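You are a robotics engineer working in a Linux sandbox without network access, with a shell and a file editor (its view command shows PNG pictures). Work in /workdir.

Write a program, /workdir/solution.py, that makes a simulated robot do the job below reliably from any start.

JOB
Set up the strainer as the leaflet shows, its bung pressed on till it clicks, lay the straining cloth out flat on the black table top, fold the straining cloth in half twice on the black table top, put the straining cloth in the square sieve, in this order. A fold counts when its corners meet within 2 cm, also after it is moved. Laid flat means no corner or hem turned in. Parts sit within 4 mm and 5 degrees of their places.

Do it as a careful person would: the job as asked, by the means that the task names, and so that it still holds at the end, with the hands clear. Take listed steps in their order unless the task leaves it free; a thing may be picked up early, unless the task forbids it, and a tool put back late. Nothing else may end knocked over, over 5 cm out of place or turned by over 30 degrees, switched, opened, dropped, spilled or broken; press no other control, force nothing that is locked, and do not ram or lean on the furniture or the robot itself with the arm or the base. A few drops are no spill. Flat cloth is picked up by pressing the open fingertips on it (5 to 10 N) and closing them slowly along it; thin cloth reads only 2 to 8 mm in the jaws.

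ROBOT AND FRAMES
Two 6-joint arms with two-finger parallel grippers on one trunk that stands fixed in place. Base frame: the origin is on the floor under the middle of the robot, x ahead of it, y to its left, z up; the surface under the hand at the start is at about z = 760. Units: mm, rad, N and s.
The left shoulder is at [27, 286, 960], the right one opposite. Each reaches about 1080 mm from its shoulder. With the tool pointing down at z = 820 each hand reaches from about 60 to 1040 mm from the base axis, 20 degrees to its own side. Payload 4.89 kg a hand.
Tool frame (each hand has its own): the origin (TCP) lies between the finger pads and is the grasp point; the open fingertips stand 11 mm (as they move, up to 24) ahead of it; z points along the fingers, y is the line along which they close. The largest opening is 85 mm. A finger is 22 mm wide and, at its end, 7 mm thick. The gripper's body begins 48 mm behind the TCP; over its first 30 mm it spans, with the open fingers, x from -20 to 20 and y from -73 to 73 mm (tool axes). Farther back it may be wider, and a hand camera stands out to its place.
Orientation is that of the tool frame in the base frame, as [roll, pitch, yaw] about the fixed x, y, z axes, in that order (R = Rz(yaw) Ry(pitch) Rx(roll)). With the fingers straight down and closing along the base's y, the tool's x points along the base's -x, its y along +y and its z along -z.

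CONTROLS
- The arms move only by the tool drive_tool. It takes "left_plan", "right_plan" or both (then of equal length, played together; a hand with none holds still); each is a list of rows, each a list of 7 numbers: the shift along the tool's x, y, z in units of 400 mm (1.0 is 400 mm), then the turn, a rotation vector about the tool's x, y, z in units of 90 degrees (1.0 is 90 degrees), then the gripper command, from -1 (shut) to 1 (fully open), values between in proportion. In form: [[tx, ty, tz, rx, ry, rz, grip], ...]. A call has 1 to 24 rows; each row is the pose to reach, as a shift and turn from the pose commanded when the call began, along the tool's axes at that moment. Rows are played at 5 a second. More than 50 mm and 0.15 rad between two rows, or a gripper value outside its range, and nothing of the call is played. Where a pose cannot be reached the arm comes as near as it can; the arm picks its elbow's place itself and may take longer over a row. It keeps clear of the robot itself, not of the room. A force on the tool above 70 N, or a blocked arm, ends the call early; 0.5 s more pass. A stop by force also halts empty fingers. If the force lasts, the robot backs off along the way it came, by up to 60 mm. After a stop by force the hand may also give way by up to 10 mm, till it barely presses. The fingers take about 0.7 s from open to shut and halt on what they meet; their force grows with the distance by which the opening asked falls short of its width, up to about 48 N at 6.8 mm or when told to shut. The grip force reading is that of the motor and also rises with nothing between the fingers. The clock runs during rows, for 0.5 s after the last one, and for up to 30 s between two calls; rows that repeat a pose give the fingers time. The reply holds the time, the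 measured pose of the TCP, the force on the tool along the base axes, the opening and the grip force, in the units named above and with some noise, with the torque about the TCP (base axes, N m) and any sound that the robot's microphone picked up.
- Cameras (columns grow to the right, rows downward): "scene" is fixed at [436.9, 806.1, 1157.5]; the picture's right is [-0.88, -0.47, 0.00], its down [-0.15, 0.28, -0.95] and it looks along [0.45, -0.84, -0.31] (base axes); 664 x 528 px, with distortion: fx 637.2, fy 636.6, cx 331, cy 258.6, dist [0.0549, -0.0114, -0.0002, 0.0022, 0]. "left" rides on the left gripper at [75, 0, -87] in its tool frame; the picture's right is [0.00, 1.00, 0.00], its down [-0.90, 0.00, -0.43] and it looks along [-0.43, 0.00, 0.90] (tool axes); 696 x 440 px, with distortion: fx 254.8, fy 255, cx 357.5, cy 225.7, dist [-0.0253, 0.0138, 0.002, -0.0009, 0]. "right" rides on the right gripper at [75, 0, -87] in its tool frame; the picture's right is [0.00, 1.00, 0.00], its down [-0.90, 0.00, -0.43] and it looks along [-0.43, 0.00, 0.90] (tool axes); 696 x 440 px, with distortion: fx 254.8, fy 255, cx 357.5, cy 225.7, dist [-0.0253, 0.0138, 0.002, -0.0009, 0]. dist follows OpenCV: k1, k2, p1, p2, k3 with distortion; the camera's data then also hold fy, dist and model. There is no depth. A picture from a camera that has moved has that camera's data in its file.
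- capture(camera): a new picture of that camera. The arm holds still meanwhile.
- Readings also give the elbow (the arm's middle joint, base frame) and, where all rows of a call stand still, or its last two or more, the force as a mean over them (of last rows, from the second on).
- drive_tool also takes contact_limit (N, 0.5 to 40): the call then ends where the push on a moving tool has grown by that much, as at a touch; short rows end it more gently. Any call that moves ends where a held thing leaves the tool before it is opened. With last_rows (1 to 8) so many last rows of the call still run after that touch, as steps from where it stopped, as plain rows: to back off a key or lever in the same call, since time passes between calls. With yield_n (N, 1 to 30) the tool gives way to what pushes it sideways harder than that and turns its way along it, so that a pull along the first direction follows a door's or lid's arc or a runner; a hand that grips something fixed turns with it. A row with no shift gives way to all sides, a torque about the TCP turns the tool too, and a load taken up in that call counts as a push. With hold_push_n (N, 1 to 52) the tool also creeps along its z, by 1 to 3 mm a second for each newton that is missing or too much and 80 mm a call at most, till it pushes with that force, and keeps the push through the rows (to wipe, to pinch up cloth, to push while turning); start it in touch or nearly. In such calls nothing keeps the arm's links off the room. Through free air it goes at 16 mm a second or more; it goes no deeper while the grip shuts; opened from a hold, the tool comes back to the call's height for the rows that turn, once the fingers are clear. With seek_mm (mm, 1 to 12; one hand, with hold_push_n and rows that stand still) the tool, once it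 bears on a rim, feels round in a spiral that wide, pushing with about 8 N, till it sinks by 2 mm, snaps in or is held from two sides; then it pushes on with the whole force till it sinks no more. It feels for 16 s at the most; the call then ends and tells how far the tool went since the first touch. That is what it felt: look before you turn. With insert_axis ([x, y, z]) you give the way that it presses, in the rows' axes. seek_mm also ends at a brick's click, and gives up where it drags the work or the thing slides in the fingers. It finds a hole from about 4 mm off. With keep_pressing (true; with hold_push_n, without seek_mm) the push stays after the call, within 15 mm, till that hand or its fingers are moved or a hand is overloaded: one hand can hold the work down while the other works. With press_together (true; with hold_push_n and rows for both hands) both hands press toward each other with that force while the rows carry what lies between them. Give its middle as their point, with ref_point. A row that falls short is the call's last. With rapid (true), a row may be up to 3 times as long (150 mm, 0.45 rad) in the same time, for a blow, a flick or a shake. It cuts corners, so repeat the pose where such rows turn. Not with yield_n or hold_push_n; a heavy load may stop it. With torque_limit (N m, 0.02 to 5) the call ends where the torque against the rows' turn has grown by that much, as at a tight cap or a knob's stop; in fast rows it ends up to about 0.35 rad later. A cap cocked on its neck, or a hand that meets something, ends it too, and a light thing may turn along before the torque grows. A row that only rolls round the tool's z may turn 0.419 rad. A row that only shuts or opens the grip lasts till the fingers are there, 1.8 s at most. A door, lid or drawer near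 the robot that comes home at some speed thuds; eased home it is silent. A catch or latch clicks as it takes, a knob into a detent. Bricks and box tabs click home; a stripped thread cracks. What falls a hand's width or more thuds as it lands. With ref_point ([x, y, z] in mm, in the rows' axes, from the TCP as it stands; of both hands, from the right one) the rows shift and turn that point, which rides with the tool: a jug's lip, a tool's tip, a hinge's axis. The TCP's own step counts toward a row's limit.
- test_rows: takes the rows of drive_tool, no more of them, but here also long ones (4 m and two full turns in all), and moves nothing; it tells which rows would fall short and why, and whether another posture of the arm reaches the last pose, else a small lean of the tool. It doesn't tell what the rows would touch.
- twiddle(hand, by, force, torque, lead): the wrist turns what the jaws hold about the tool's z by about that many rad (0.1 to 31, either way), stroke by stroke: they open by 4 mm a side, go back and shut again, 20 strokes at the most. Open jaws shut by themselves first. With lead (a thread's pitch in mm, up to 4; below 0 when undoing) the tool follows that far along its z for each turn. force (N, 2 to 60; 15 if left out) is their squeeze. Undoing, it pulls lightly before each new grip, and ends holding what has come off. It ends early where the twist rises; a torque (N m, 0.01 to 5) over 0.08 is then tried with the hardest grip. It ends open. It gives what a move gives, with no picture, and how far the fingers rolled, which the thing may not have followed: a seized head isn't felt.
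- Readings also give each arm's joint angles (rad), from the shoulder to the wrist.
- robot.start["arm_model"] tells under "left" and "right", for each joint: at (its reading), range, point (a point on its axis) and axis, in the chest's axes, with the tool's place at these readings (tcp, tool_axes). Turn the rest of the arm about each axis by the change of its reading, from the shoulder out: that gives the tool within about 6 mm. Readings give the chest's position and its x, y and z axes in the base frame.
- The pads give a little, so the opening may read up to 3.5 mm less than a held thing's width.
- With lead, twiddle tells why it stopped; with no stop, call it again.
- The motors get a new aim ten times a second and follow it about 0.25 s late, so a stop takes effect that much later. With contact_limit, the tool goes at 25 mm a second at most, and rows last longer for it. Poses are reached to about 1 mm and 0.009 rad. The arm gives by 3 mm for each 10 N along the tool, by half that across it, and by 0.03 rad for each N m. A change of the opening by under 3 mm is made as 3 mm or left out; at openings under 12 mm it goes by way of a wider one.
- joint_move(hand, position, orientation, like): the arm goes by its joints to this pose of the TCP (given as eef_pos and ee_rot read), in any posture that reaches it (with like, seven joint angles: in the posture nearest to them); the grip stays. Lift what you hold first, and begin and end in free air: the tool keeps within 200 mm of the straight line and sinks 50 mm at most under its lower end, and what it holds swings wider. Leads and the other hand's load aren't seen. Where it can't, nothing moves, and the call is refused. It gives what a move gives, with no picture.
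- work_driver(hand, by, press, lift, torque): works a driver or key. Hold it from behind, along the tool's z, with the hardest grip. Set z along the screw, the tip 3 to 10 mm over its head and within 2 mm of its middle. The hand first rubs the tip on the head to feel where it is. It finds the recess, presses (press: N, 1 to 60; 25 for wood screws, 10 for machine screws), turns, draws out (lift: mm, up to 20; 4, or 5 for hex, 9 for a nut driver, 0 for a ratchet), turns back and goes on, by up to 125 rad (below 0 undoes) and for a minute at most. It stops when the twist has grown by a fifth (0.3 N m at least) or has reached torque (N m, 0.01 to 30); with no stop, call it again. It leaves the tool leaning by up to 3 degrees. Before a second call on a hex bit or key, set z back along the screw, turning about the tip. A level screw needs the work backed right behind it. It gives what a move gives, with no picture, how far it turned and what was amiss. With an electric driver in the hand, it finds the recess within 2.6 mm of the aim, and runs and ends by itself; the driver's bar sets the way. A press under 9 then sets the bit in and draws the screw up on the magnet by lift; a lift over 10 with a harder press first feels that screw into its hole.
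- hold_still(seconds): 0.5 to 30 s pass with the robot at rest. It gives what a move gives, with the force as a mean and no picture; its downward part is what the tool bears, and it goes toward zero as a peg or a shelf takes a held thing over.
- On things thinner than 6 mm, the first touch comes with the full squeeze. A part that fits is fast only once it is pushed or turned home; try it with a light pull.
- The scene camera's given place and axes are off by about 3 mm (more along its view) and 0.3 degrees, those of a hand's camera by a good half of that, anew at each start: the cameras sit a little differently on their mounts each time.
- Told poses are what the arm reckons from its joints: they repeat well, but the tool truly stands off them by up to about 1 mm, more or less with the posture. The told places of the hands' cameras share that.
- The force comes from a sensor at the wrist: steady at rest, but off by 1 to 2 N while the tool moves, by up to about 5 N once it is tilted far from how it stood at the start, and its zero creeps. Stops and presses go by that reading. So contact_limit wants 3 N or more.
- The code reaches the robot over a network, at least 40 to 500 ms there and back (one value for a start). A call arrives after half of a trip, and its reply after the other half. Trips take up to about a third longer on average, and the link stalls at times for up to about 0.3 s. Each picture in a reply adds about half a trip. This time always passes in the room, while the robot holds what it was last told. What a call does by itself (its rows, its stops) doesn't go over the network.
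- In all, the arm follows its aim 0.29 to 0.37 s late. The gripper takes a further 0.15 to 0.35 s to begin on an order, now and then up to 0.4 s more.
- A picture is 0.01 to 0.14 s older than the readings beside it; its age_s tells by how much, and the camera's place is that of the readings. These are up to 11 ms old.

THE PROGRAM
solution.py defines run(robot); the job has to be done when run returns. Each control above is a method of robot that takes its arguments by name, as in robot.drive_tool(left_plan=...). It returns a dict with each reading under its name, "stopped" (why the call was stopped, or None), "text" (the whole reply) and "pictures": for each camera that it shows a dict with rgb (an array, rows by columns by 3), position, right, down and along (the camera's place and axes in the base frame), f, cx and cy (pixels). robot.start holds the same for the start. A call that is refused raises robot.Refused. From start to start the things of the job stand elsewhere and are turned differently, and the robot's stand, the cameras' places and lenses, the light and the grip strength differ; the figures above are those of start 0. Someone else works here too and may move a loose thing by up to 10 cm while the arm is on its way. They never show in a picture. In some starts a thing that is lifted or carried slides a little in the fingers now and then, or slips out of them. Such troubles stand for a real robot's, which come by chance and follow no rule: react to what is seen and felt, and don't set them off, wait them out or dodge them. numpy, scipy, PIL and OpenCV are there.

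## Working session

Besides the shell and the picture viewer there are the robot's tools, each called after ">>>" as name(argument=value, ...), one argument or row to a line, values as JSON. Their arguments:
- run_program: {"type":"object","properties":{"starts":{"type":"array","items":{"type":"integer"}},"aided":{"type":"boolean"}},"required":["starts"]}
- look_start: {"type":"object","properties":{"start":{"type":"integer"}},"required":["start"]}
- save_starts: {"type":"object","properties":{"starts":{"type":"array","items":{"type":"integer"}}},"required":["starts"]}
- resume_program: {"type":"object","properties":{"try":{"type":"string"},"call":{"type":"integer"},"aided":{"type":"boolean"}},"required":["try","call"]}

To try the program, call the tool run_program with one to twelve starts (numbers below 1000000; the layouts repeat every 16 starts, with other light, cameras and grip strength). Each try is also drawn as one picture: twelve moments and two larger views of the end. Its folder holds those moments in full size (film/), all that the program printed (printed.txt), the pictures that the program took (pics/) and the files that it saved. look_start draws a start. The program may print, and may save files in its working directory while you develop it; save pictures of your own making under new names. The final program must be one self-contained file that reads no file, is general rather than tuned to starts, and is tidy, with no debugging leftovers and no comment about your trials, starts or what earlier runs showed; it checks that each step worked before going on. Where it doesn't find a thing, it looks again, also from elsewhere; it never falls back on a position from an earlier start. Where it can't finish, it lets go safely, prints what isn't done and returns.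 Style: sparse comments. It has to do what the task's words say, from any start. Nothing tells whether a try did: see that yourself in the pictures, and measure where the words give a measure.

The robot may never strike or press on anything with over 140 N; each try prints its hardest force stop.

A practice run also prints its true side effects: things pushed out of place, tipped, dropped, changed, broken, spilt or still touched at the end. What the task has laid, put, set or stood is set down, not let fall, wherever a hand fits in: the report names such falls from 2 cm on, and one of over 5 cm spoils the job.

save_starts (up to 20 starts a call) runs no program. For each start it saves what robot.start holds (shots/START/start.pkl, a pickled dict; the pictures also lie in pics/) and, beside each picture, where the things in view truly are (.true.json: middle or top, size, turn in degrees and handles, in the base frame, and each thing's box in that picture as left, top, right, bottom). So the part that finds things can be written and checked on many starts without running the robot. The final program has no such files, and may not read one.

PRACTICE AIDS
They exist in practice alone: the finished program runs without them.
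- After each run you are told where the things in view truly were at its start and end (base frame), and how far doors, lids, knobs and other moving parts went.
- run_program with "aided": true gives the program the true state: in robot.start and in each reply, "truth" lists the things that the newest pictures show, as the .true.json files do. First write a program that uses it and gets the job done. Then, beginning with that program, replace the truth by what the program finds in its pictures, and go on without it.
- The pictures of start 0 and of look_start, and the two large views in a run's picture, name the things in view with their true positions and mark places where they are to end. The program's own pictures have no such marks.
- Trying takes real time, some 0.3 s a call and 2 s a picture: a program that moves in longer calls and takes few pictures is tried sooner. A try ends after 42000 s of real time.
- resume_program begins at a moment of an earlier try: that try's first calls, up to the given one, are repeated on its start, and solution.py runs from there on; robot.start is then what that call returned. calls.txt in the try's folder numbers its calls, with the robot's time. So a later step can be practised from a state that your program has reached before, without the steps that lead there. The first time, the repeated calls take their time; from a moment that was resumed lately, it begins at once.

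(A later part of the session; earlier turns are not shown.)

```bash
cd /workdir; cat dev/h_cloth.py
```

```text
# ---------------------------------------------------------------- the cloth

def on_tips(tip, R, opening=0.0):
    """The tool's position with the lowest edge of its fingertips at the height of tip, about that point."""
    return tip - R[:, 2] * tip_length(opening) + UP * (11 * abs(R[2, 0]) + 8 * abs(R[2, 1]))


@dataclass
class Spot:
    """Where to pinch. The fingers close across the ridge; the one on the side of still stays in place."""

    place: np.ndarray
    ridge: np.ndarray
    opening: float
    hem: np.ndarray = None
    still: np.ndarray = None
    cost: float = 0.0


class Job(Strainer):
    """Spreads the cloth, folds it twice and lays it in the sieve."""

    def __init__(self, robot):
        super().__init__(robot)
        self.folds = self.setbacks = self.near_misses = 0
        self.smoothed, self.sure = 0.0, []
        self.spots, self.stills = {}, {}
        self.crease, self.near_sieve = np.zeros(3), False
        self.rng = np.random.default_rng(0)
        self.cloth = np.array([600.0, 50.0, TABLE])

    # ------------------------------------------------------------ looking

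    def outline_in(self, views):
        zones = [self.table.zone(v, ("board",)) for v in views]
        outline = Outline.find(views, zones, [cloth_mask(v, zone) for v, zone in zip(views, zones)], self.cloth)
        if outline is not None:
            self.cloth = at(outline.middle, TABLE)
            self.table.mark("cloth", outline.points, CLOTH_HEAP)
        return outline

    def see_cloth(self):
        """The cloth's outline from above, through both hands' cameras."""
        arms = self.arms
        for attempt in range(4):
            aim = self.cloth
            poses = {h: arms.eye_pose(h, aim + [0, s * 115, 0], 0.0, 440, 95) for h, s in zip(HANDS, (1, -1))}
            poses = {h: pose or arms.home(h) for h, pose in poses.items()}
            arms.move_all({h: arms.route(h, *pose, 85.0) for h, pose in poses.items()})
            _S["tag"] = "see"
            outline = self.outline_in([arms.look(h) for h in HANDS])
            if outline is None:
                self.cloth = np.array([600.0, 50.0, TABLE])
                self.outline_in(self.overview(self.rng.uniform(-40, 40)))
            elif not outline.cut.any() or norm(self.cloth - aim) < 30 or attempt == 3:
                return outline
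        raise Mishap("the cloth can't be seen on the table")

    # ------------------------------------------------------------ moves

    def ground(self, q):
        board = morph(self.table.things["board"][0], cv2.MORPH_DILATE, 8)
        return TABLE + RAIL_HEIGHT * float(self.table.grid.value(board, q)[0])

    def poses_over(self, hand, spot, heights):
        arms, points = self.arms, gripper_points(spot.opening)
        place = spot.place + UP * (self.ground(spot.place) - TABLE)
        for flip, lean in itertools.product((0, np.pi), (0, 0.15, 0.3, -0.15, -0.3)):
            R = down(bearing(spot.ridge) + flip, lean)
            p = on_tips(place, R, spot.opening)
            if arms.slack(hand, p, R) > 0 and arms.clearance(p, R, points, heights) > -1:
                twist = abs(wrap(heading_of(R) - arms.azimuth(hand, p, R)))
                yield hand, p, R, spot, spot.cost + twist + 3 * abs(lean) + norm((p - arms.base[hand])[:2]) / 50

    def reach_for(self, *plans, hands=HANDS, within=()):
        """Brings the hands over the cloth by the first plan that works. A plan gives each hand some spots to choose from."""
        arms = self.arms
        heights = self.table.heights(("cloth", "board", *within), 8)
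        for plan in plans:
            options = [option for order in itertools.permutations(hands, len(plan)) for option in itertools.product(*(
                [pose for spot in spots for pose in self.poses_over(hand, spot, heights)] for hand, spots in zip(order, plan)))]
            costs = [sum(cost for *_, cost in option) + self.rng.normal() * self.setbacks for option in options]
            for option in (options[k] for k in np.argsort(costs)[:300]):
                poses = {hand: (p, R) for hand, p, R, *_ in option}
                if len(poses) == 1:
                    arms.give_way(OTHER[option[0][0]], option[0][1])
                if arms.gap({hand: (p + self.shift(spot, R, spot.opening), R) for hand, p, R, spot, _ in option}) < ARM_GAP:
                    continue
                ways = {hand: arms.route(hand, p + UP * 60, R, spot.opening) for hand, p, R, spot, _ in option}
                if arms.reaches({hand: way + [(poses[hand][0] + UP * 10,)] for hand, way in ways.items()}):
                    print("plan", [k for k, q in enumerate(plans) if q is plan], [(hand, spot.place[:2].round(), spot.cost) for hand, _, _, spot, _ in option])
                    arms.move_all(ways)
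                    self.spots = {hand: spot for hand, _, _, spot, _ in option}
                    self.stills = {hand: R.T @ self.shift(spot, R, 1) for hand, _, R, spot, _ in option}
                    return poses
        raise Mishap("no way to reach the cloth")

    @staticmethod
    def shift(spot, R, closed):
        return np.zeros(3) if spot.still is None else R[:, 1] * np.sign(R[:, 1] @ spot.still) * closed / 2

    def touch(self, poses):
        self.arms.move_all({h: [(p + UP * 14, R)] for h, (p, R) in poses.items()}, 25.0)
        self.arms.move_all({h: [(p - UP * 8, R)] for h, (p, R) in poses.items()}, 4.0, contact_limit=4)

    def press(self, openings, force):
        """Runs each hand's fingers through some openings while their tips bear on the cloth."""
        arms, paths = self.arms, {}
        for hand, steps in openings.items():
            p, R = arms.pos(hand), arms.rot(hand)
            closed = steps[0] - np.r_[steps[0], steps[:-1]]
            # Rows that don't move would each wait for the fingers.
            paths[hand] = [(p + R @ self.stills[hand] * closed[k] + R[:, 0] * 0.3 * (k % 2) * (k < len(steps) - 2), R, opening)
                           for k, opening in enumerate(steps)]
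        arms.play(paths, hold_push_n=force)

    def pinch(self, poses):
        arms = self.arms
        self.touch(poses)
        for _ in range(4):
            first = {h: min(self.spots[h].opening, round(arms.width(h) + 2)) for h in poses}
            closing = np.arange(max(first.values()) - 4, 12.5, -4)
            try:
                self.press({h: np.minimum([85] * 4 + list(closing) + [0] * 5, first[h] * (first[h] > 12)) for h in poses}, 7)
                arms.move_all({h: [(arms.pos(h) + UP * 10,)] for h in poses})
                break
            except Slipped:
                continue
        print("pinched", [(h, arms.width(h)) for h in poses])
        if not all(arms.holds(h) for h in poses):
            self.unpinch(poses)
            raise Mishap("the fingers didn't get hold of the cloth")

    def check_hold(self, hands):
        if not all(self.arms.holds(h) for h in hands):
            raise Slipped("the cloth isn't in the fingers")

    def unpinch(self, hands, force=4):
        """Sets a pinch down and opens it along the table, which takes its pleat out."""
        arms = self.arms
        widest = {h: max(self.spots[h].opening + 4, 44) for h in hands}
        opening = np.arange(13, max(widest.values()), 4.0)
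        with suppress(Slipped):
            arms.move_all({h: [(arms.pos(h) - UP * 25,)] for h in hands}, 4.0, contact_limit=4)
            self.press({h: np.minimum([0] * 3 + list(opening) + [85] * 3, widest[h]) for h in hands}, force)
        if min(arms.width(h) for h in hands) < 40:
            arms.play({h: [(arms.pos(h), arms.rot(h), widest[h])] * 3 for h in hands})
        arms.move_all({h: [(arms.pos(h) + UP * 70,)] for h in hands}, 15.0)

    def runway(self, size, lead_in, yaws, near=(520.0, 30.0)):
        """The middle of the best place for laying down a rectangle, and the direction in which to draw it there."""
        table, grid = self.table, self.table.grid
        free = table.room(("cloth",)).astype(np.float32)
        tall = table.heights(("cloth", "board"), 10) > TABLE
        unsafe = tall | ~table.top & (grid.xy[..., 0] > table.edge + 20)
        cost = 0.05 * np.linalg.norm(grid.xy - near, axis=2)
        half = norm(size) / 2 + max(lead_in, 50) + grid.step
        window = Grid((-half, -half), (half, half), grid.step)

        def share(mask, ahead, yaw, length, width):
            kernel = window.polygon(square(toward(yaw) * ahead, yaw, length, width))
            return cv2.filter2D(mask.astype(np.float32), -1, kernel / kernel.sum())

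        best = None
        for k, yaw in enumerate(yaws):
            body = window.polygon(square((0, 0), yaw, *size)).astype(np.uint8)
            score = np.minimum(cv2.erode(free, body), 45) - 600 * share(free == 0, 0, yaw, *size) - cost - 2 * k
            score -= 60 * share(unsafe, -(size[0] + lead_in) / 2, yaw, lead_in, size[1])
            score -= 200 * share(tall, size[0] / 2 - 20, yaw, 90, size[1] + 40)
            cell = np.unravel_index(np.argmax(score), grid.shape)
            if best is None or score[cell] > best[0]:
                best = score[cell], at(grid.place(cell), TABLE), toward(yaw)
        return best[1:]

    def apart(self, tips, uprights, lean=0.0):
        """Poses on these fingertips, leaning away from each other by so much."""
        poses = {}
        for hand in HANDS:
            R = turn(np.cross(UP, unit(at(tips[hand] - tips[OTHER[hand]], 0))) * lean) @ uprights[hand]
            poses[hand] = on_tips(tips[hand], R), R
        return poses

    def spaced(self, stages):
        """Waypoints through stages of (fingertips, rotations), with the least lean that keeps the arms apart."""
        for lean in (0, 0.1, 0.2, 0.3, 0.4):
            poses = [self.apart(*stage, lean) for stage in stages]
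            if min(self.arms.gap(pose) for pose in poses) > ARM_GAP:
                break
        return {hand: [pose[hand] for pose in poses] for hand in HANDS}

    def hang_pair(self, start, way, most):
        """Lifts the cloth to hang from both hands at start, taut and across the way. Returns their grips."""
        arms = self.arms
        span = norm(arms.tip("left") - arms.tip("right")) - 8
        middle = (arms.tip("left") + arms.tip("right")) / 2
        line = unit(at(arms.tip("left") - arms.tip("right"), 0))
        across = np.cross(UP, way) * np.sign(np.cross(UP, way)[1])
        swing = wrap(bearing(across) - bearing(line))
        swings = {}
        for h, s in zip(HANDS, (1, -1)):
            now, there = arms.azimuth(h, arms.pos(h), arms.rot(h)), arms.azimuth(h, start + s * across * 100, down())
            twist = wrap(heading_of(arms.rot(h)) - now) + wrap(now - there)
            swings[h] = np.clip(twist + swing + wrap(bearing(-s * line) - bearing(self.spots[h].hem)), -2.6, 2.6) - twist

        def stage(carried, lifted, turned, span):
            centre = at(middle + (start - middle) * carried, middle[2] + (start[2] - middle[2]) * lifted)
            return ({h: centre + s * turn(UP * swing * turned) @ line * span / 2 for h, s in zip(HANDS, (1, -1))},
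                    {h: down(heading_of(arms.rot(h)) + swings[h] * turned) for h in HANDS})

        early = np.interp(middle[0] - start[0], [100, 250], [0, 0.4])
        shares = (early, 0.6, 0), (0.5, 0.8, 0.25), (0.7, 1, 0.5), (0.85, 1, 0.75), (1, 1, 1)
        taut = stage(1, 1, 1, max(most, span + 20))
        ways = self.spaced([stage(*share, span) for share in shares] + [taut])
        arms.move_all({h: way[:-1] for h, way in ways.items()}, 20.0)
        self.check_hold(HANDS)
        arms.move_all({h: way[-1:] for h, way in ways.items()}, 3.0, contact_limit=3.5)
        span = norm(arms.tip("left") - arms.tip("right")) - 6
        print("span", span)
        peek(self, "hang")
        return {h: (s * across * span / 2, taut[1][h]) for h, s in zip(HANDS, (1, -1))}

    @staticmethod
    def swing(hang):
        """Stages (behind its end, height) of a lay that swings the cloth back first, so that no hem is tucked under."""
        back, top = 0.73 * hang + 98, 1.1 * hang + 21
        return [(0.46 * hang + 36, top), (back, top), (back, top), (back - 105, top - 85),
                (0.45 * hang - 30, 0.75 * hang - 68), (0.15 * hang + 12, 0.2 * hang), (0, 5)]

    @staticmethod
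    def over_edge(hang, edge):
        """Stages of a lay that draws the cloth in over the table's edge, which lies so far behind its end."""
        return [(edge - 170, hang + 26), (edge + 45, hang + 26), (edge + 45, hang - 80), (edge - 150, 95), (55, 42), (0, 5)]

    def lay(self, grips, stages, end, way, leans, rapid=True):
        """Lays the hanging cloth down, where the hands stay clear of things. leans: how far the fingers point back at first and at last."""
        arms = self.arms
        heights, points = self.table.heights(("cloth",), 6), gripper_points(46)
        leans = np.interp(range(len(stages)), [2, len(stages) - 1], leans)
        for scale, shift in itertools.product((1, 0.85, 0.7), (0, 15, -15, 30, -30, 50, -50)):
            place = end + np.cross(UP, way) * shift
            ways = self.spaced([({h: place - way * behind + UP * height + offset * scale for h, (offset, _) in grips.items()},
                                 {h: turn(np.cross(UP, way) * lean) @ R for h, (_, R) in grips.items()})
                                for (behind, height), lean in zip(stages, leans)])
            if min(arms.clearance(p, R, points, heights) for poses in ways.values() for p, R in poses) > 0:
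                break
        else:
            raise Mishap("no room to lay the cloth down")
        print("lay", place[:2].round(), way[:2], scale, shift)
        arms.move_all({hand: way[:1] for hand, way in ways.items()}, 20.0)
        arms.rest(1.0)
        self.check_hold(HANDS)
        if rapid:
            arms.play(arms.rows({hand: way[1:-1] for hand, way in ways.items()}, 149.0, 0.44), rapid=True)
        else:
            arms.move_all({hand: way[1:-1] for hand, way in ways.items()}, 16.0)
        arms.move_all({hand: way[-1:] for hand, way in ways.items()}, 12.0)
        self.check_hold(HANDS)
        return place

    def draw_out(self, hand):
        """Draws the cloth out long from one hand, which brings a corner out at its far end."""
        arms = self.arms
        arms.move(OTHER[hand], at(arms.pos(OTHER[hand]), max(arms.pos(OTHER[hand])[2], TABLE + 150)), opening=50.0)
        arms.park(OTHER[hand])
        side = 1 if hand == "left" else -1
        self.cloth, way = self.runway((440, 200), 110, side * np.radians([120, 140, 100, 160, 80, 60]))
        end, path = self.cloth + way * 170, []
        for behind, height, lean in ((490, 430, 0.8), (360, 350, 0.8), (32, 26, 0), (0, 6, 0)):
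            R = turn(np.cross(UP, way) * lean) @ down(bearing(-way))
            path.append((on_tips(end - way * behind + UP * height, R), R))
        arms.move(hand, at((2 * arms.pos(hand) + path[0][0]) / 3, max(arms.pos(hand)[2], TABLE + 280)), step=25.0)
        arms.move_all({hand: path[:1]}, 25.0)
        self.check_hold([hand])
        arms.move_all({hand: path[1:]}, 18.0)
        self.unpinch([hand])

    def put_cloth_down(self):
        arms = self.arms
        hands = [h for h in HANDS if arms.holds(h)]
        if len(hands) == 1:
            self.draw_out(hands[0])
        elif hands:
            middle = (arms.tip("left") + arms.tip("right")) / 2
            offsets = {h: at(arms.tip(h) - middle, 0) for h in hands}
            self.cloth = self.runway(2 * np.abs(offsets["left"][:2]) + 160, 10, [0.0], middle[:2])[0]
            arms.move_all({h: [(at(arms.pos(h) + self.cloth - middle, arms.pos(h)[2]),),
                               (on_tips(self.cloth + offsets[h] + UP * 20, arms.rot(h)),)] for h in hands}, 20.0)
            self.unpinch(hands)

    def recover(self):
        if self.sieve is not None:
            self.setbacks += 1
            try:
                self.arms.rest()
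                self.put_cloth_down()
            except Mishap as mishap:
                print("while setting the cloth down:", mishap)
        super().recover()

    # ------------------------------------------------------------ spreading

    def corner_spots(self, corner, held):
        """Pinches at a corner with their ridge along one of its hems, where the cloth folds most readily."""
        hem, side = corner.hems[held], corner.hems[1 - held]
        deep = np.interp(corner.quality, [0.1, 0.4], [5, 0]) + min(self.setbacks, 2) * 3
        tip = at(corner.tip, TABLE)
        return [Spot(tip + hem * (25 + deep) + side * (14 + deep), side, 36 + deep, hem, hem),
                Spot(tip + hem * (20 + deep) + side * (25 + deep), hem, 38 + deep, hem, cost=4)]

    def hem_spots(self, corner, hem):
        """Pinches at a corner and near the end of a stretch of the outline that begins there."""
        middle, d = fit_line(hem[-22:-4])
        side = np.array([-d[1], d[0]]) * np.sign(cross(hem[12] - hem[0], corner.inward))
        first = at(corner.tip, TABLE) + corner.inward * 30
        second = at(middle + d * max(0, 150 - norm(middle - corner.tip)) + side * 22, TABLE)
        line = unit(second - first)
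        return [[Spot(first, line, 38, line)], [Spot(second, -line, 38, -line)]]

    def lay_sheet(self, inward):
        """Lays out what both hands have pinched, drawing it toward the robot or away from it."""
        yaws = np.pi * inward + np.radians([0, 8, -8, 16, -16, 25, -25])
        near = (520.0 if inward else self.table.edge + 230, 30.0)
        centre, way = self.runway((CLOTH_SIDE, CLOTH_SIDE), 80 if inward else 150, yaws, near)
        end, hang = centre + way * (CLOTH_SIDE / 2 - 14), CLOTH_SIDE - 18

        def stages(hang):
            return self.swing(hang) if inward else self.over_edge(hang, (end[0] - self.table.edge) / way[0])

        behind, height = stages(hang)[0]
        grips = self.hang_pair(end - way * behind + UP * height, way, 420)
        span = 2 * norm(grips["left"][0])
        end = self.lay(grips, stages(hang + np.clip(0.4 * (205 - span), 0, 50)), end, way, (0.3 if inward else 0.5, 0), inward)
        self.cloth = centre
        self.sure = [end + unit(offset) * 150 for offset, _ in grips.values() if 200 < span < 275]
        self.unpinch(HANDS)

    def smooth(self, corners):
        """Strokes opposite corners apart with the fingertips."""
        arms = self.arms
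        for a, b in ((corners[0], corners[2]), (corners[1], corners[3])):
            d = at(unit(b - a), 0)
            pull = np.clip((CLOTH_SIDE * np.sqrt(2) - norm(b - a)) / 2 + 4, 6, 18)
            poses = self.reach_for([[Spot(at(q, TABLE) + e * 32, d, 0.0)] for q, e in ((a, d), (b, -d))])
            self.touch(poses)
            outward = {h: unit(at(arms.pos(h) - arms.pos(OTHER[h]), 0)) for h in HANDS}
            arms.play({h: [(arms.pos(h) + outward[h] * x, arms.rot(h), 0.0) for x in np.r_[0, 0, np.arange(0, pull + 1, 3)]]
                       for h in HANDS}, hold_push_n=4)
            arms.move_all({h: [(arms.pos(h) + UP * 50,)] for h in HANDS}, 15.0)

    def spread(self, outline):
        """One round of work on a cloth that isn't flat yet."""
        corners, blunt, _ = outline.quad()
        shortest = side_lengths(corners).min()
        if shortest > max(272, self.smoothed + 4) and outline.area > 0.86 * CLOTH_SIDE ** 2 and blunt.max() < 13:
            self.smoothed = shortest
            print("ACT smooth")
            return self.smooth(corners)
        found = outline.corners()
        if not found:
            raise Mishap("no corner of the cloth shows")
        for c in found:
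            c.quality *= np.exp(self.rng.normal() * 0.15 * (1 + 3 * self.setbacks))
            c.quality *= 1 + any(norm(c.tip - q[:2]) < 45 for q in self.sure)
        self.smoothed, self.sure = 0.0, []

        def pair_merit(pair):
            a, b = pair
            arc, sag = outline.between(a, b)
            merit = np.interp(norm(a.tip - b.tip), [120, 220, 325, 350], [0, 1, 1, 0]) * np.interp(sag, [14, 60], [1, 0.3])
            return merit * np.interp(arc, [180, 275, 298, 335, 380], [0.2, 0.35, 1, 1, 0.4]) * (a.quality + 0.06) * (b.quality + 0.06)

        pair = max(itertools.combinations(found, 2), key=pair_merit, default=None)
        corner, hem = max(((c, outline.hem(c, s)) for c in found for s in (1, -1)),
                          key=lambda o: o[0].quality * min(norm(o[1][-1] - o[0].tip), 240))
        print("corners", [(c.tip.astype(int).tolist(), round(c.quality, 2)) for c in found], pair and pair_merit(pair), norm(hem[-1] - corner.tip))
        plans = []
        if pair is not None and pair_merit(pair) > 0.03:
            plans.append([self.corner_spots(a, int(outline.steps(a, b) < 0)) for a, b in (pair, pair[::-1])])
        if corner.quality > 0.15 and norm(hem[-1] - corner.tip) > 110 + 25 * self.setbacks:
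            plans.append(self.hem_spots(corner, hem))
        print("ACT", "pair" if pair is not None and pair_merit(pair) > 0.03 else "hem" if plans else "bulge", len(plans))
        corner = max(found, key=lambda c: (c.quality + 0.02) * norm(c.tip - outline.middle))
        plans += [self.hem_spots(corner, outline.to_bulge(corner, self.rng)) for _ in range(3)]
        plans.append([[Spot(at(c.tip, TABLE) + c.inward * 30, c.inward, 40, cost=-5 * c.quality) for c in found]])
        poses = self.reach_for(*plans)
        self.pinch(poses)
        if len(poses) == 1:
            return self.draw_out(*poses)
        # Drawn toward the side on which its held hem lies, the cloth keeps the same face up.
        left, right = (self.spots[h].place[:2] for h in HANDS)
        self.lay_sheet(bool(cross(left - right, (left + right) / 2 - outline.points.mean(0)) > 0))

    # ------------------------------------------------------------ folding

    def fold(self, corners, k, opening):
        """Pinches the middles of sides k and k + 2, lifts the cloth so that it hangs doubled, and lays it down."""
        arms = self.arms
        a, b = ((corners[i] + corners[(i + 1) % 4]) / 2 for i in (k, k + 2))
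        d = at(unit(b - a), 0)
        self.pinch(self.reach_for([[Spot(at(q, TABLE) + e * 22, e, opening, e)] for q, e in ((a, d), (b, -d))]))
        closed_side = np.sign((arms.tip("left") - arms.tip("right")) @ self.crease) if self.folds else 0
        centre, way = self.runway((CLOTH_SIDE / 2 + 60, norm(b - a)), 60, np.pi + np.radians([0, 10, -10, 20, -20]), (500.0, 60.0))
        end = centre + way * (CLOTH_SIDE / 4 - 30)
        stages = self.swing(CLOTH_SIDE / 2 - opening / 3)
        grips = self.hang_pair(end - way * stages[0][0] + UP * stages[0][1], way, norm(b - a) - 20)
        end = self.lay(grips, stages, end, way, (0.1, 0.7))
        arms.play({h: [(arms.pos(h), arms.rot(h), x) for x in (14, 26, 26)] for h in HANDS})
        arms.move_all({h: [(arms.pos(h) + way * 30 + UP * 10,), (arms.pos(h) + way * 40 + UP * 80,)] for h in HANDS}, 12.0)
        self.cloth, self.crease = end - way * CLOTH_SIDE / 4, way + closed_side * unit(grips["left"][0])

    # ------------------------------------------------------------ into the sieve

    def sieve_floor(self):
        return self.sieve[:3] - UP * (SIEVE_HEIGHT - SIEVE_WALL)

    def put_in_sieve(self, corners):
        """Takes the folded cloth by its four open corners, which keeps them together, and lays it along a diagonal of the sieve."""
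        arms = self.arms
        corner = min(corners, key=lambda c: c @ self.crease[:2])
        out = at(unit(corner - corners.mean(0)), 0)
        depth, opening = _S.get("grip", (26, 76))
        arms.park("right")
        self.pinch(self.reach_for([[Spot(at(corner, TABLE) - out * depth, out, opening)]], hands=["left"]))
        hang, options = 222 - depth, []
        for way in (toward(self.sieve[3] + (k + 0.5) * np.pi / 2) for k in range(4)):
            R = turn(UP * (bearing(way) - bearing(out))) @ arms.rot("left")
            stages = [(-100, hang + 60), (-100, hang + 8), (-55, hang - 32), (58, 30), (78, 14)]
            path = [(on_tips(self.sieve_floor() + way * along + UP * height, R), R) for along, height in stages]
            slack = min(arms.slack("left", *pose) for pose in path)
            options.append((min(slack, 50) - 15 * abs(wrap(bearing(way) - bearing(out))), path))
        path = max(options, key=lambda option: option[0])[1]
        arms.move("left", at(arms.pos("left") - out * 150, TABLE + hang + 50), step=15.0)
        peek(self, "lifted")
        arms.move_all({"left": [(at(arms.pos("left"), path[0][0][2]),), path[0]]}, 22.0)
        self.check_hold(["left"])
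        peek(self, "over")
        for pose in path[1:]:
            arms.move_all({"left": [pose]}, 10.0)
            peek(self, "in")
        self.check_hold(["left"])
        self.spots["left"].opening = 40
        self.unpinch(["left"], 3)

    def outline_in_sieve(self):
        """The outline of whatever cloth shows within the sieve's rim, or None."""
        _S["tag"] = "sieve"
        view = self.arms.inspect("left", self.sieve[:3], bearing(self.sieve[:3] - self.arms.base["left"]), 290, 75)
        rim = np.c_[square(self.sieve, self.sieve[3], SIEVE_SIDE - 4), np.full(4, self.sieve[2])]
        zone = cv2.fillConvexPoly(np.zeros_like(view.clear), view.project(rim).astype(np.int32), 1) > 0
        pale = morph((view.tint(1) < 0.1) & (view.grey > 0.4 * np.percentile(view.grey[zone], 95)), cv2.MORPH_OPEN, 2)
        return Outline.find([view], [zone], [pale], self.sieve, self.sieve_floor()[2] + 6)

    def take_from_sieve(self, outline):
        offset = (outline.points.mean(0) - self.sieve[:2]) @ turn(UP * self.sieve[3])[:2, :2]
        spot = self.sieve_floor() + turn(UP * self.sieve[3]) @ at(np.clip(offset, -50, 50), 0)
        self.pinch(self.reach_for([[Spot(spot, toward(self.sieve[3]), 56)]], hands=["left"], within=("sieve", "pan", "walls")))
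        self.arms.move("left", self.arms.pos("left") + UP * 330, step=20.0)
        self.put_cloth_down()

    def cloth_step(self):
        if self.near_sieve:
            outline = self.outline_in_sieve()
            if outline is not None:
                size = np.array(cv2.minAreaRect(outline.points.astype(np.float32))[1])
                print("in sieve", size, outline.area / (CLOTH_SIDE / 2) ** 2, outline.cut.mean(), outline.quad()[1:])
                if self.folds == 2 and not outline.cut.any():
                    return True
                self.folds = 0
                self.take_from_sieve(outline)
            self.near_sieve = False
        outline = self.see_cloth()
        corners, blunt, stray = outline.quad()
        sides = side_lengths(corners)
        print("quad", corners.round().tolist(), sides.round(), blunt.round(), round(stray, 1), round(outline.area / CLOTH_SIDE ** 2, 3), outline.cut.mean())
        neat = blunt.max() < min(7 + self.near_misses, 9.5) and stray < 11 and not outline.cut.any()
        full = sides.min() > CLOTH_SIDE - min(9 + 2 * self.near_misses, 14) and outline.area > 0.96 * CLOTH_SIDE ** 2
        self.near_misses += sides.min() > CLOTH_SIDE - 18 and not (neat and full)
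        long = int(sides[1] + sides[3] > sides[0] + sides[2])
        if neat and full:
            print("ACT fold 1")
            along = np.abs(np.diff(corners, axis=0)[:2, 0])
            self.fold(corners, int(along[1] > along[0]), 38)
            self.folds = 1
        elif neat and self.folds == 1 and np.abs(np.roll(sides, long) / CLOTH_SIDE - [1, 0.5, 1, 0.5]).max() < 0.045:
            print("ACT fold 2")
            self.fold(corners, long, 42)
            self.folds = 2
        elif self.folds == 2 and np.abs(sides / CLOTH_SIDE - 0.5).max() < 0.07:
            print("ACT transfer")
            self.near_sieve = True
            self.put_in_sieve(corners)
        else:
            self.folds = 0
            self.spread(outline)
        self.setbacks = 0
        return False

    def do_cloth(self):
        if "cloth" in self.table.things:
            self.cloth = at(self.table.grid.xy[self.table.things["cloth"][0]].mean(0), TABLE)
        self.persist("the cloth", self.cloth_step, _S.get("rounds", 30))
```

```bash
cd /workdir; cat dev/a_head.py dev/e_arms.py
```

```text
"""Sets up the strainer, then spreads the straining cloth, folds it twice and puts it in the sieve."""
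import itertools
from contextlib import suppress
from dataclasses import dataclass

import cv2
import numpy as np
from scipy import ndimage
from scipy.optimize import least_squares
from scipy.spatial.transform import Rotation

TABLE, TABLE_DEPTH = 760.0, 800.0
HANDS = ("left", "right")
OTHER = {"left": "right", "right": "left"}
UP = np.array([0.0, 0.0, 1.0])
ARM_GAP = 30.0
CAMERA_AT = np.array([75.0, 0.0, -87.0])
CAMERA_AXES = np.array([[0.0, 1.0, 0.0], [-0.9026, 0.0, -0.4305], [-0.4305, 0.0, 0.9026]])

PAN_SIDE, PAN_HEIGHT = 221.0, 60.0
NOTCHES, NOTCH_WIDTH, NOTCH_FLOOR = (-70.0, 0.0, 70.0), 13.4, 38.0
NIPPLE_TOP = 19.0
BAR_LENGTH, BAR_WIDTH, BAR_HEIGHT, HEAD_LENGTH, HEAD_WIDTH = 241.0, 11.0, 10.5, 8.0, 20.0
SIEVE_SIDE, SIEVE_HEIGHT, SIEVE_WALL, SIEVE_BITE = 208.0, 36.0, 4.0, 20.0
CLOTH_SIDE, CLOTH_HEAP = 312.0, 75.0
BUNG_SIZE, BUNG_SEAT = 24.0, 18.5
BOARD_HEIGHT, RAIL_HEIGHT = 8.0, 16.0
BAR_ON_RAILS = TABLE + RAIL_HEIGHT + BAR_HEIGHT / 2


class GiveUp(Exception):
    """The job can't go on."""


class Mishap(Exception):
    """A step went wrong; it may be tried again after a new look."""


class PanMoved(Mishap):
    pass


class Slipped(Mishap):
    pass


# ---------------------------------------------------------------- geometry

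def wrap(a, period=2 * np.pi):
    return (a + period / 2) % period - period / 2


def unit(v):
    return np.asarray(v, float) / max(np.linalg.norm(v), 1e-9)


def norm(v):
    return float(np.linalg.norm(v))


def bearing(v):
    return float(np.arctan2(v[1], v[0]))


def toward(a):
    return np.array([np.cos(a), np.sin(a), 0.0])


def at(xy, z):
    return np.array([xy[0], xy[1], z], float)


def turn(rotvec):
    return Rotation.from_rotvec(rotvec).as_matrix()


def down(heading=0.0, lean=0.0, roll=0.0):
    """Fingers down with the camera behind them as seen along the heading.

    lean points the fingers along the heading, roll points them to its left."""
    return turn(UP * heading) @ turn([roll, 0, 0]) @ turn([0, -lean, 0]) @ np.diag([-1.0, 1.0, -1.0])


def heading_of(R):
    return bearing(R[:, 1]) - np.pi / 2


def tip_length(opening):
    return float(np.interp(opening, [0, 20, 40, 60, 85], [24.2, 24.2, 22.7, 19.0, 11.0]))


def square(centre, yaw, side, other=None):
    half = np.array([[1, 1], [-1, 1], [-1, -1], [1, -1]]) * [side / 2, (other or side) / 2]
    return np.asarray(centre, float)[:2] + half @ turn(UP * yaw)[:2, :2].T


def box_corners(x, y, z):
    return np.array([[a, b, c] for a in x for b in y for c in z], float)


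# ---------------------------------------------------------------- the arms

def gripper_points(opening):
    """Points on the skin of the gripper and its camera, in the tool's frame."""
    w, tip = opening / 2, tip_length(opening)
    layers = [(tip, 11, w, w + 7), (tip - 22, 12, w, w + 14), (tip - 44, 16, w, w + 26), (tip - 62, 20, 0, max(w + 31, 52))]
    points = [[x, s * y, z] for z, half, inner, outer in layers for s in (-1, 1)
              for x in (-half, 0, half) for y in np.linspace(inner, outer, 3)]
    ring = np.array([toward(a) for a in np.arange(12) * np.pi / 6])
    camera = box_corners((50, 75, 98), (-24, 0, 24), (-72, -115))
    return np.vstack([points, ring * 44 - UP * 75, ring * 46 - UP * 140, ring * 62 - UP * 200, camera])


class Arms:
    def __init__(self, robot, table):
        self.robot, self.table = robot, table
        self.now = robot.start
        self.asked = {h: 85.0 if self.width(h) > 83 else self.width(h) for h in HANDS}
        self.mount = {h: np.zeros(6) for h in HANDS}
        self.load = {h: np.zeros((0, 3)) for h in HANDS}
        self.sounds = ""
        chest = np.array(robot.start["chest position"], float)
        self.base = {h: chest + robot.start["arm_model"][h]["point"][0] for h in HANDS}

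    def pos(self, hand):
        return np.array(self.now[hand + "_eef_pos"], float)

    def rot(self, hand):
        return Rotation.from_euler("xyz", self.now[hand + "_ee_rot"]).as_matrix()

    def width(self, hand):
        return self.now[hand + "_gripper_width"]

    def holds(self, hand):
        squeezes = self.asked[hand] == 0 or self.now[hand + "_grasp_force"] > 8
        return squeezes and self.width(hand) > self.asked[hand] + 0.4

    def tip(self, hand):
        return self.pos(hand) + self.rot(hand)[:, 2] * tip_length(self.width(hand))

    def force(self, hand):
        return np.array(self.now[hand + "_ft_force"], float)

    def torque(self, hand):
        return np.array(self.now[hand + "_wrist_torque"], float)

    def look(self, camera):
        pic = self.robot.capture(camera=camera)["pictures"][camera]
        return View(pic, self.width(camera), self.mount[camera]) if camera in HANDS else View(pic)

    def rest(self, seconds=0.5):
        self.now = self.robot.hold_still(seconds=seconds)

    def azimuth(self, hand, p, R):
        """The direction of the arm's plane."""
        wrist = p - 242 * R[:, 2] - self.base[hand]
        aside = np.arcsin(min(133 / max(norm(wrist[:2]), 1), 1))
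        return bearing(wrist) + (aside if hand == "left" else -aside)

    def slack(self, hand, p, R):
        """How many mm, roughly, the pose lies within the arm's reach; below 0 if outside."""
        wrist = p - 242 * R[:, 2] - self.base[hand]
        azimuth = self.azimuth(hand, p, R)
        out, across = toward(azimuth), toward(azimuth + np.pi / 2)
        elbow_side = wrist - 100 * unit(np.cross(R[:, 2], across))
        span = np.hypot(elbow_side @ out, elbow_side[2])
        twist = abs(wrap(heading_of(R) - azimuth))
        return min(803 - span, span - 200, 400 * (2.9 - twist))

    def balls(self, hand, p, R):
        """The hand, wrist and forearm as balls: x, y, z and radius."""
        azimuth = self.azimuth(hand, p, R)
        out, across = toward(azimuth), toward(azimuth + np.pi / 2)
        wrist = p - 242 * R[:, 2]
        link = wrist - 104 * unit(np.cross(R[:, 2], across))
        cuff = link + across * (135 if hand == "left" else -135)
        reach = cuff - self.base[hand]
        rise = np.arctan2(reach[2], reach @ out) + np.arccos(min((norm(reach) ** 2 + 26961) / (850 * norm(reach)), 1))
        elbow = self.base[hand] + 425 * (out * np.cos(rise) + UP * np.sin(rise))
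        knuckle, camera = R[:, 1] * 48 - R[:, 2] * 55, p + R @ CAMERA_AT
        parts = [(p + knuckle, p + knuckle - R[:, 1] * 96, 26), (p, wrist - 20 * R[:, 2], 43), (camera, camera, 24),
                 (wrist, link, 45), (link, cuff, 45), (cuff, elbow, 46)]
        return np.vstack([np.linspace(np.r_[a, r], np.r_[b, r], int(norm(b - a) / 25) + 2) for a, b, r in parts])

    def gap(self, poses):
        """The least distance between the arms; a hand without a pose stays where it is."""
        a, b = (self.balls(h, *poses.get(h, (self.pos(h), self.rot(h)))[:2]) for h in HANDS)
        return float((np.linalg.norm(a[:, None, :3] - b[:, :3], axis=2) - a[:, None, 3] - b[:, 3]).min())

    def least_gap(self, paths):
        return min(self.gap(dict(zip(paths, poses))) for poses in zip(*paths.values()))

    def clearance(self, p, R, points, heights):
        world = p + points @ R.T
        return float((world[:, 2] - self.table.grid.value(heights, world, TABLE)).min())

    def plans(self, paths):
        plans = {}
        for hand, path in paths.items():
            p0, R0, rotvec, rows = self.pos(hand), self.rot(hand), np.zeros(3), []
            for p, R, opening in path:
                short = Rotation.from_matrix(R0.T @ R).as_rotvec()
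                rotvec = min((short, short - 2 * np.pi * unit(short)), key=lambda v, last=rotvec: norm(v - last))
                rows.append(np.r_[R0.T @ (p - p0) / 400, rotvec / (np.pi / 2), np.clip(opening / 42.5 - 1, -1, 1)].tolist())
            plans[hand + "_plan"] = rows
        return plans

    def reaches(self, ways):
        """Whether the hands can go through these waypoints together."""
        paths = self.rows(ways, 40.0, 0.16)
        if self.least_gap(paths) < min(ARM_GAP - 6, self.gap({}) - 1):
            return False
        count = max(len(path) for path in paths.values())
        picks = np.unique(np.linspace(0, count - 1, 24).round().astype(int))
        try:
            reply = self.robot.test_rows(**self.plans({h: [path[k] for k in picks] for h, path in paths.items()}))
        except self.robot.Refused:
            return False
        return "fall short" not in reply["text"]

    def play(self, paths, **options):
        """Runs lists of (position, rotation, opening). True if a touch ended them."""
        count = max(len(path) for path in paths.values())
        for first in range(0, count, 24):
            part = {hand: [path[min(k, len(path) - 1)] for k in range(first, min(first + 24, count))]
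                    for hand, path in paths.items()}
            plans = self.plans(part)
            self.asked.update({hand: rows[-1][2] for hand, rows in part.items()})
            try:
                self.now = self.robot.drive_tool(**plans, **options)
            except self.robot.Refused as refusal:
                self.rest()
                raise Mishap(f"a move was refused: {refusal}")
            self.sounds += " ".join(line for line in self.now["text"].splitlines() if line.startswith("heard"))
            why = self.now["stopped"]
            if why and ("as much as was asked" in why or "seek_mm" in options):
                return True
            if why:
                raise (Slipped if "left the tool" in why else Mishap)(why)
            for hand, path in paths.items():
                goal = path[min(first + 24, len(path)) - 1][0]
                if any(key.startswith(hand + " hand out of reach") for key in self.now) and norm(self.pos(hand) - goal) > 10:
                    raise Mishap(f"the {hand} hand can't get there")
        return False

    def rows(self, ways, step, angle=0.13):
        """Even rows through each hand's waypoints (position, rotation, opening); None keeps a value."""
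        paths = {hand: [] for hand in ways}
        last = {hand: (self.pos(hand), self.rot(hand), self.asked[hand]) for hand in ways}
        for stage in zip(*ways.values()):
            legs, count = {}, 1
            for hand, way in zip(ways, stage):
                p0, R0, _ = last[hand]
                way = (*way, None, None)[:3]
                p, R, opening = (old if new is None else new for old, new in zip(last[hand], way))
                p = np.asarray(p, float)
                a0, a1 = self.azimuth(hand, p0, R0), self.azimuth(hand, p, R)
                swing = wrap(heading_of(R) - a1) - wrap(heading_of(R0) - a0) + wrap(a1 - a0)
                tilt = Rotation.from_matrix(R0.T @ turn(-UP * swing) @ R).as_rotvec()
                legs[hand], last[hand] = (p0, R0, p, swing, tilt, opening), (p, R, opening)
                count = max(count, norm(p - p0) / step, np.hypot(swing, norm(tilt)) / angle)
            count = int(np.ceil(count))
            for hand, (p0, R0, p, swing, tilt, opening) in legs.items():
                paths[hand] += [(p0 + (p - p0) * f, turn(UP * swing * f) @ R0 @ turn(tilt * f), opening)
                                for f in np.arange(1, count + 1) / count]
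        return paths

    def move_all(self, ways, step=44.0, **options):
        return self.play(self.rows(ways, step), **options)

    def move(self, hand, p=None, R=None, opening=None, step=44.0, **options):
        return self.move_all({hand: [(p, R, opening)]}, step, **options)

    def settle(self, hand, p, R):
        for _ in range(3):
            if norm(self.pos(hand) - p) < 0.45 and Rotation.from_matrix(R.T @ self.rot(hand)).magnitude() < 0.0025:
                return
            self.move(hand, p, R)

    def jaws(self, hand, opening):
        self.play({hand: [(self.pos(hand), self.rot(hand), opening)] * 3})

    def route(self, hand, p, R, opening=None, margin=18.0):
        """Waypoints up, across at the least height that clears everything, and down."""
        p0, R0 = self.pos(hand), self.rot(hand)
        opening = self.asked[hand] if opening is None else opening
        points = np.vstack([gripper_points(max(opening, self.width(hand))), self.load[hand]])
        heights = self.table.heights(margin=12)
        level = self.rows({hand: [(at(p, p0[2]), R)]}, 20.0)[hand]
        z = p0[2] + margin - min(self.clearance(q, Q, points, heights) for q, Q, _ in level + [(p0, R0, 0)])
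        if z <= min(p0[2], p[2]):
            return [(p0, R0), (p, R, opening), (p,)]
        return [(at(p0, max(z, p0[2])), R0), (at(p, max(z, p[2])), R, opening), (p,)]

    def travel(self, hand, p, R, opening=None, step=44.0):
        self.give_way(OTHER[hand], p)
        self.move_all({hand: self.route(hand, p, R, opening)}, step)
        if norm(self.pos(hand) - p) > 4:
            self.move(hand, p, R, step=step)
        if norm(self.pos(hand) - p) > 8:
            raise Mishap(f"the {hand} hand doesn't get to its place")

    def home(self, hand):
        return at(self.base[hand] + [380, 40 if hand == "left" else -40, 0], TABLE + 270), down()

    def park(self, hand):
        if norm(self.pos(hand) - self.home(hand)[0]) > 20:
            self.move_all({hand: self.route(hand, *self.home(hand), margin=40)})

    def give_way(self, hand, p):
        """Parks an idle hand that is near where the other one is going."""
        side = 1 if hand == "left" else -1
        inner = min(side * self.pos(hand)[1], side * self.base[hand][1])
        if not self.holds(hand) and inner - max(side * p[1], side * self.pos(OTHER[hand])[1]) < 330:
            self.park(hand)

    def eye_pose(self, hand, target, heading, height, ahead, lean=0.0):
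        """A pose with the camera so far over and behind the target, or as near to that as is safe."""
        heights, points = self.table.heights(margin=12), gripper_points(85)
        inward = unit(at(self.base[hand] - target, 0))
        for back in np.arange(0, 260, 15.0):
            R = down(heading, lean)
            p = target + UP * height - toward(heading) * ahead + inward * back - R @ CAMERA_AT
            if self.slack(hand, p, R) > 0 and self.clearance(p, R, points, heights) > 25:
                return p, R
        return None

    def inspect(self, hand, target, heading, height, ahead, opening=85.0):
        for change in (0, 0.5, -0.5, 1.0, -1.0, np.pi):
            pose = self.eye_pose(hand, np.asarray(target, float)[:3], heading + change, height, ahead)
            if pose is not None:
                self.travel(hand, *pose, opening)
                return self.look(hand)
        raise Mishap(f"the {hand} hand can't look there")
```

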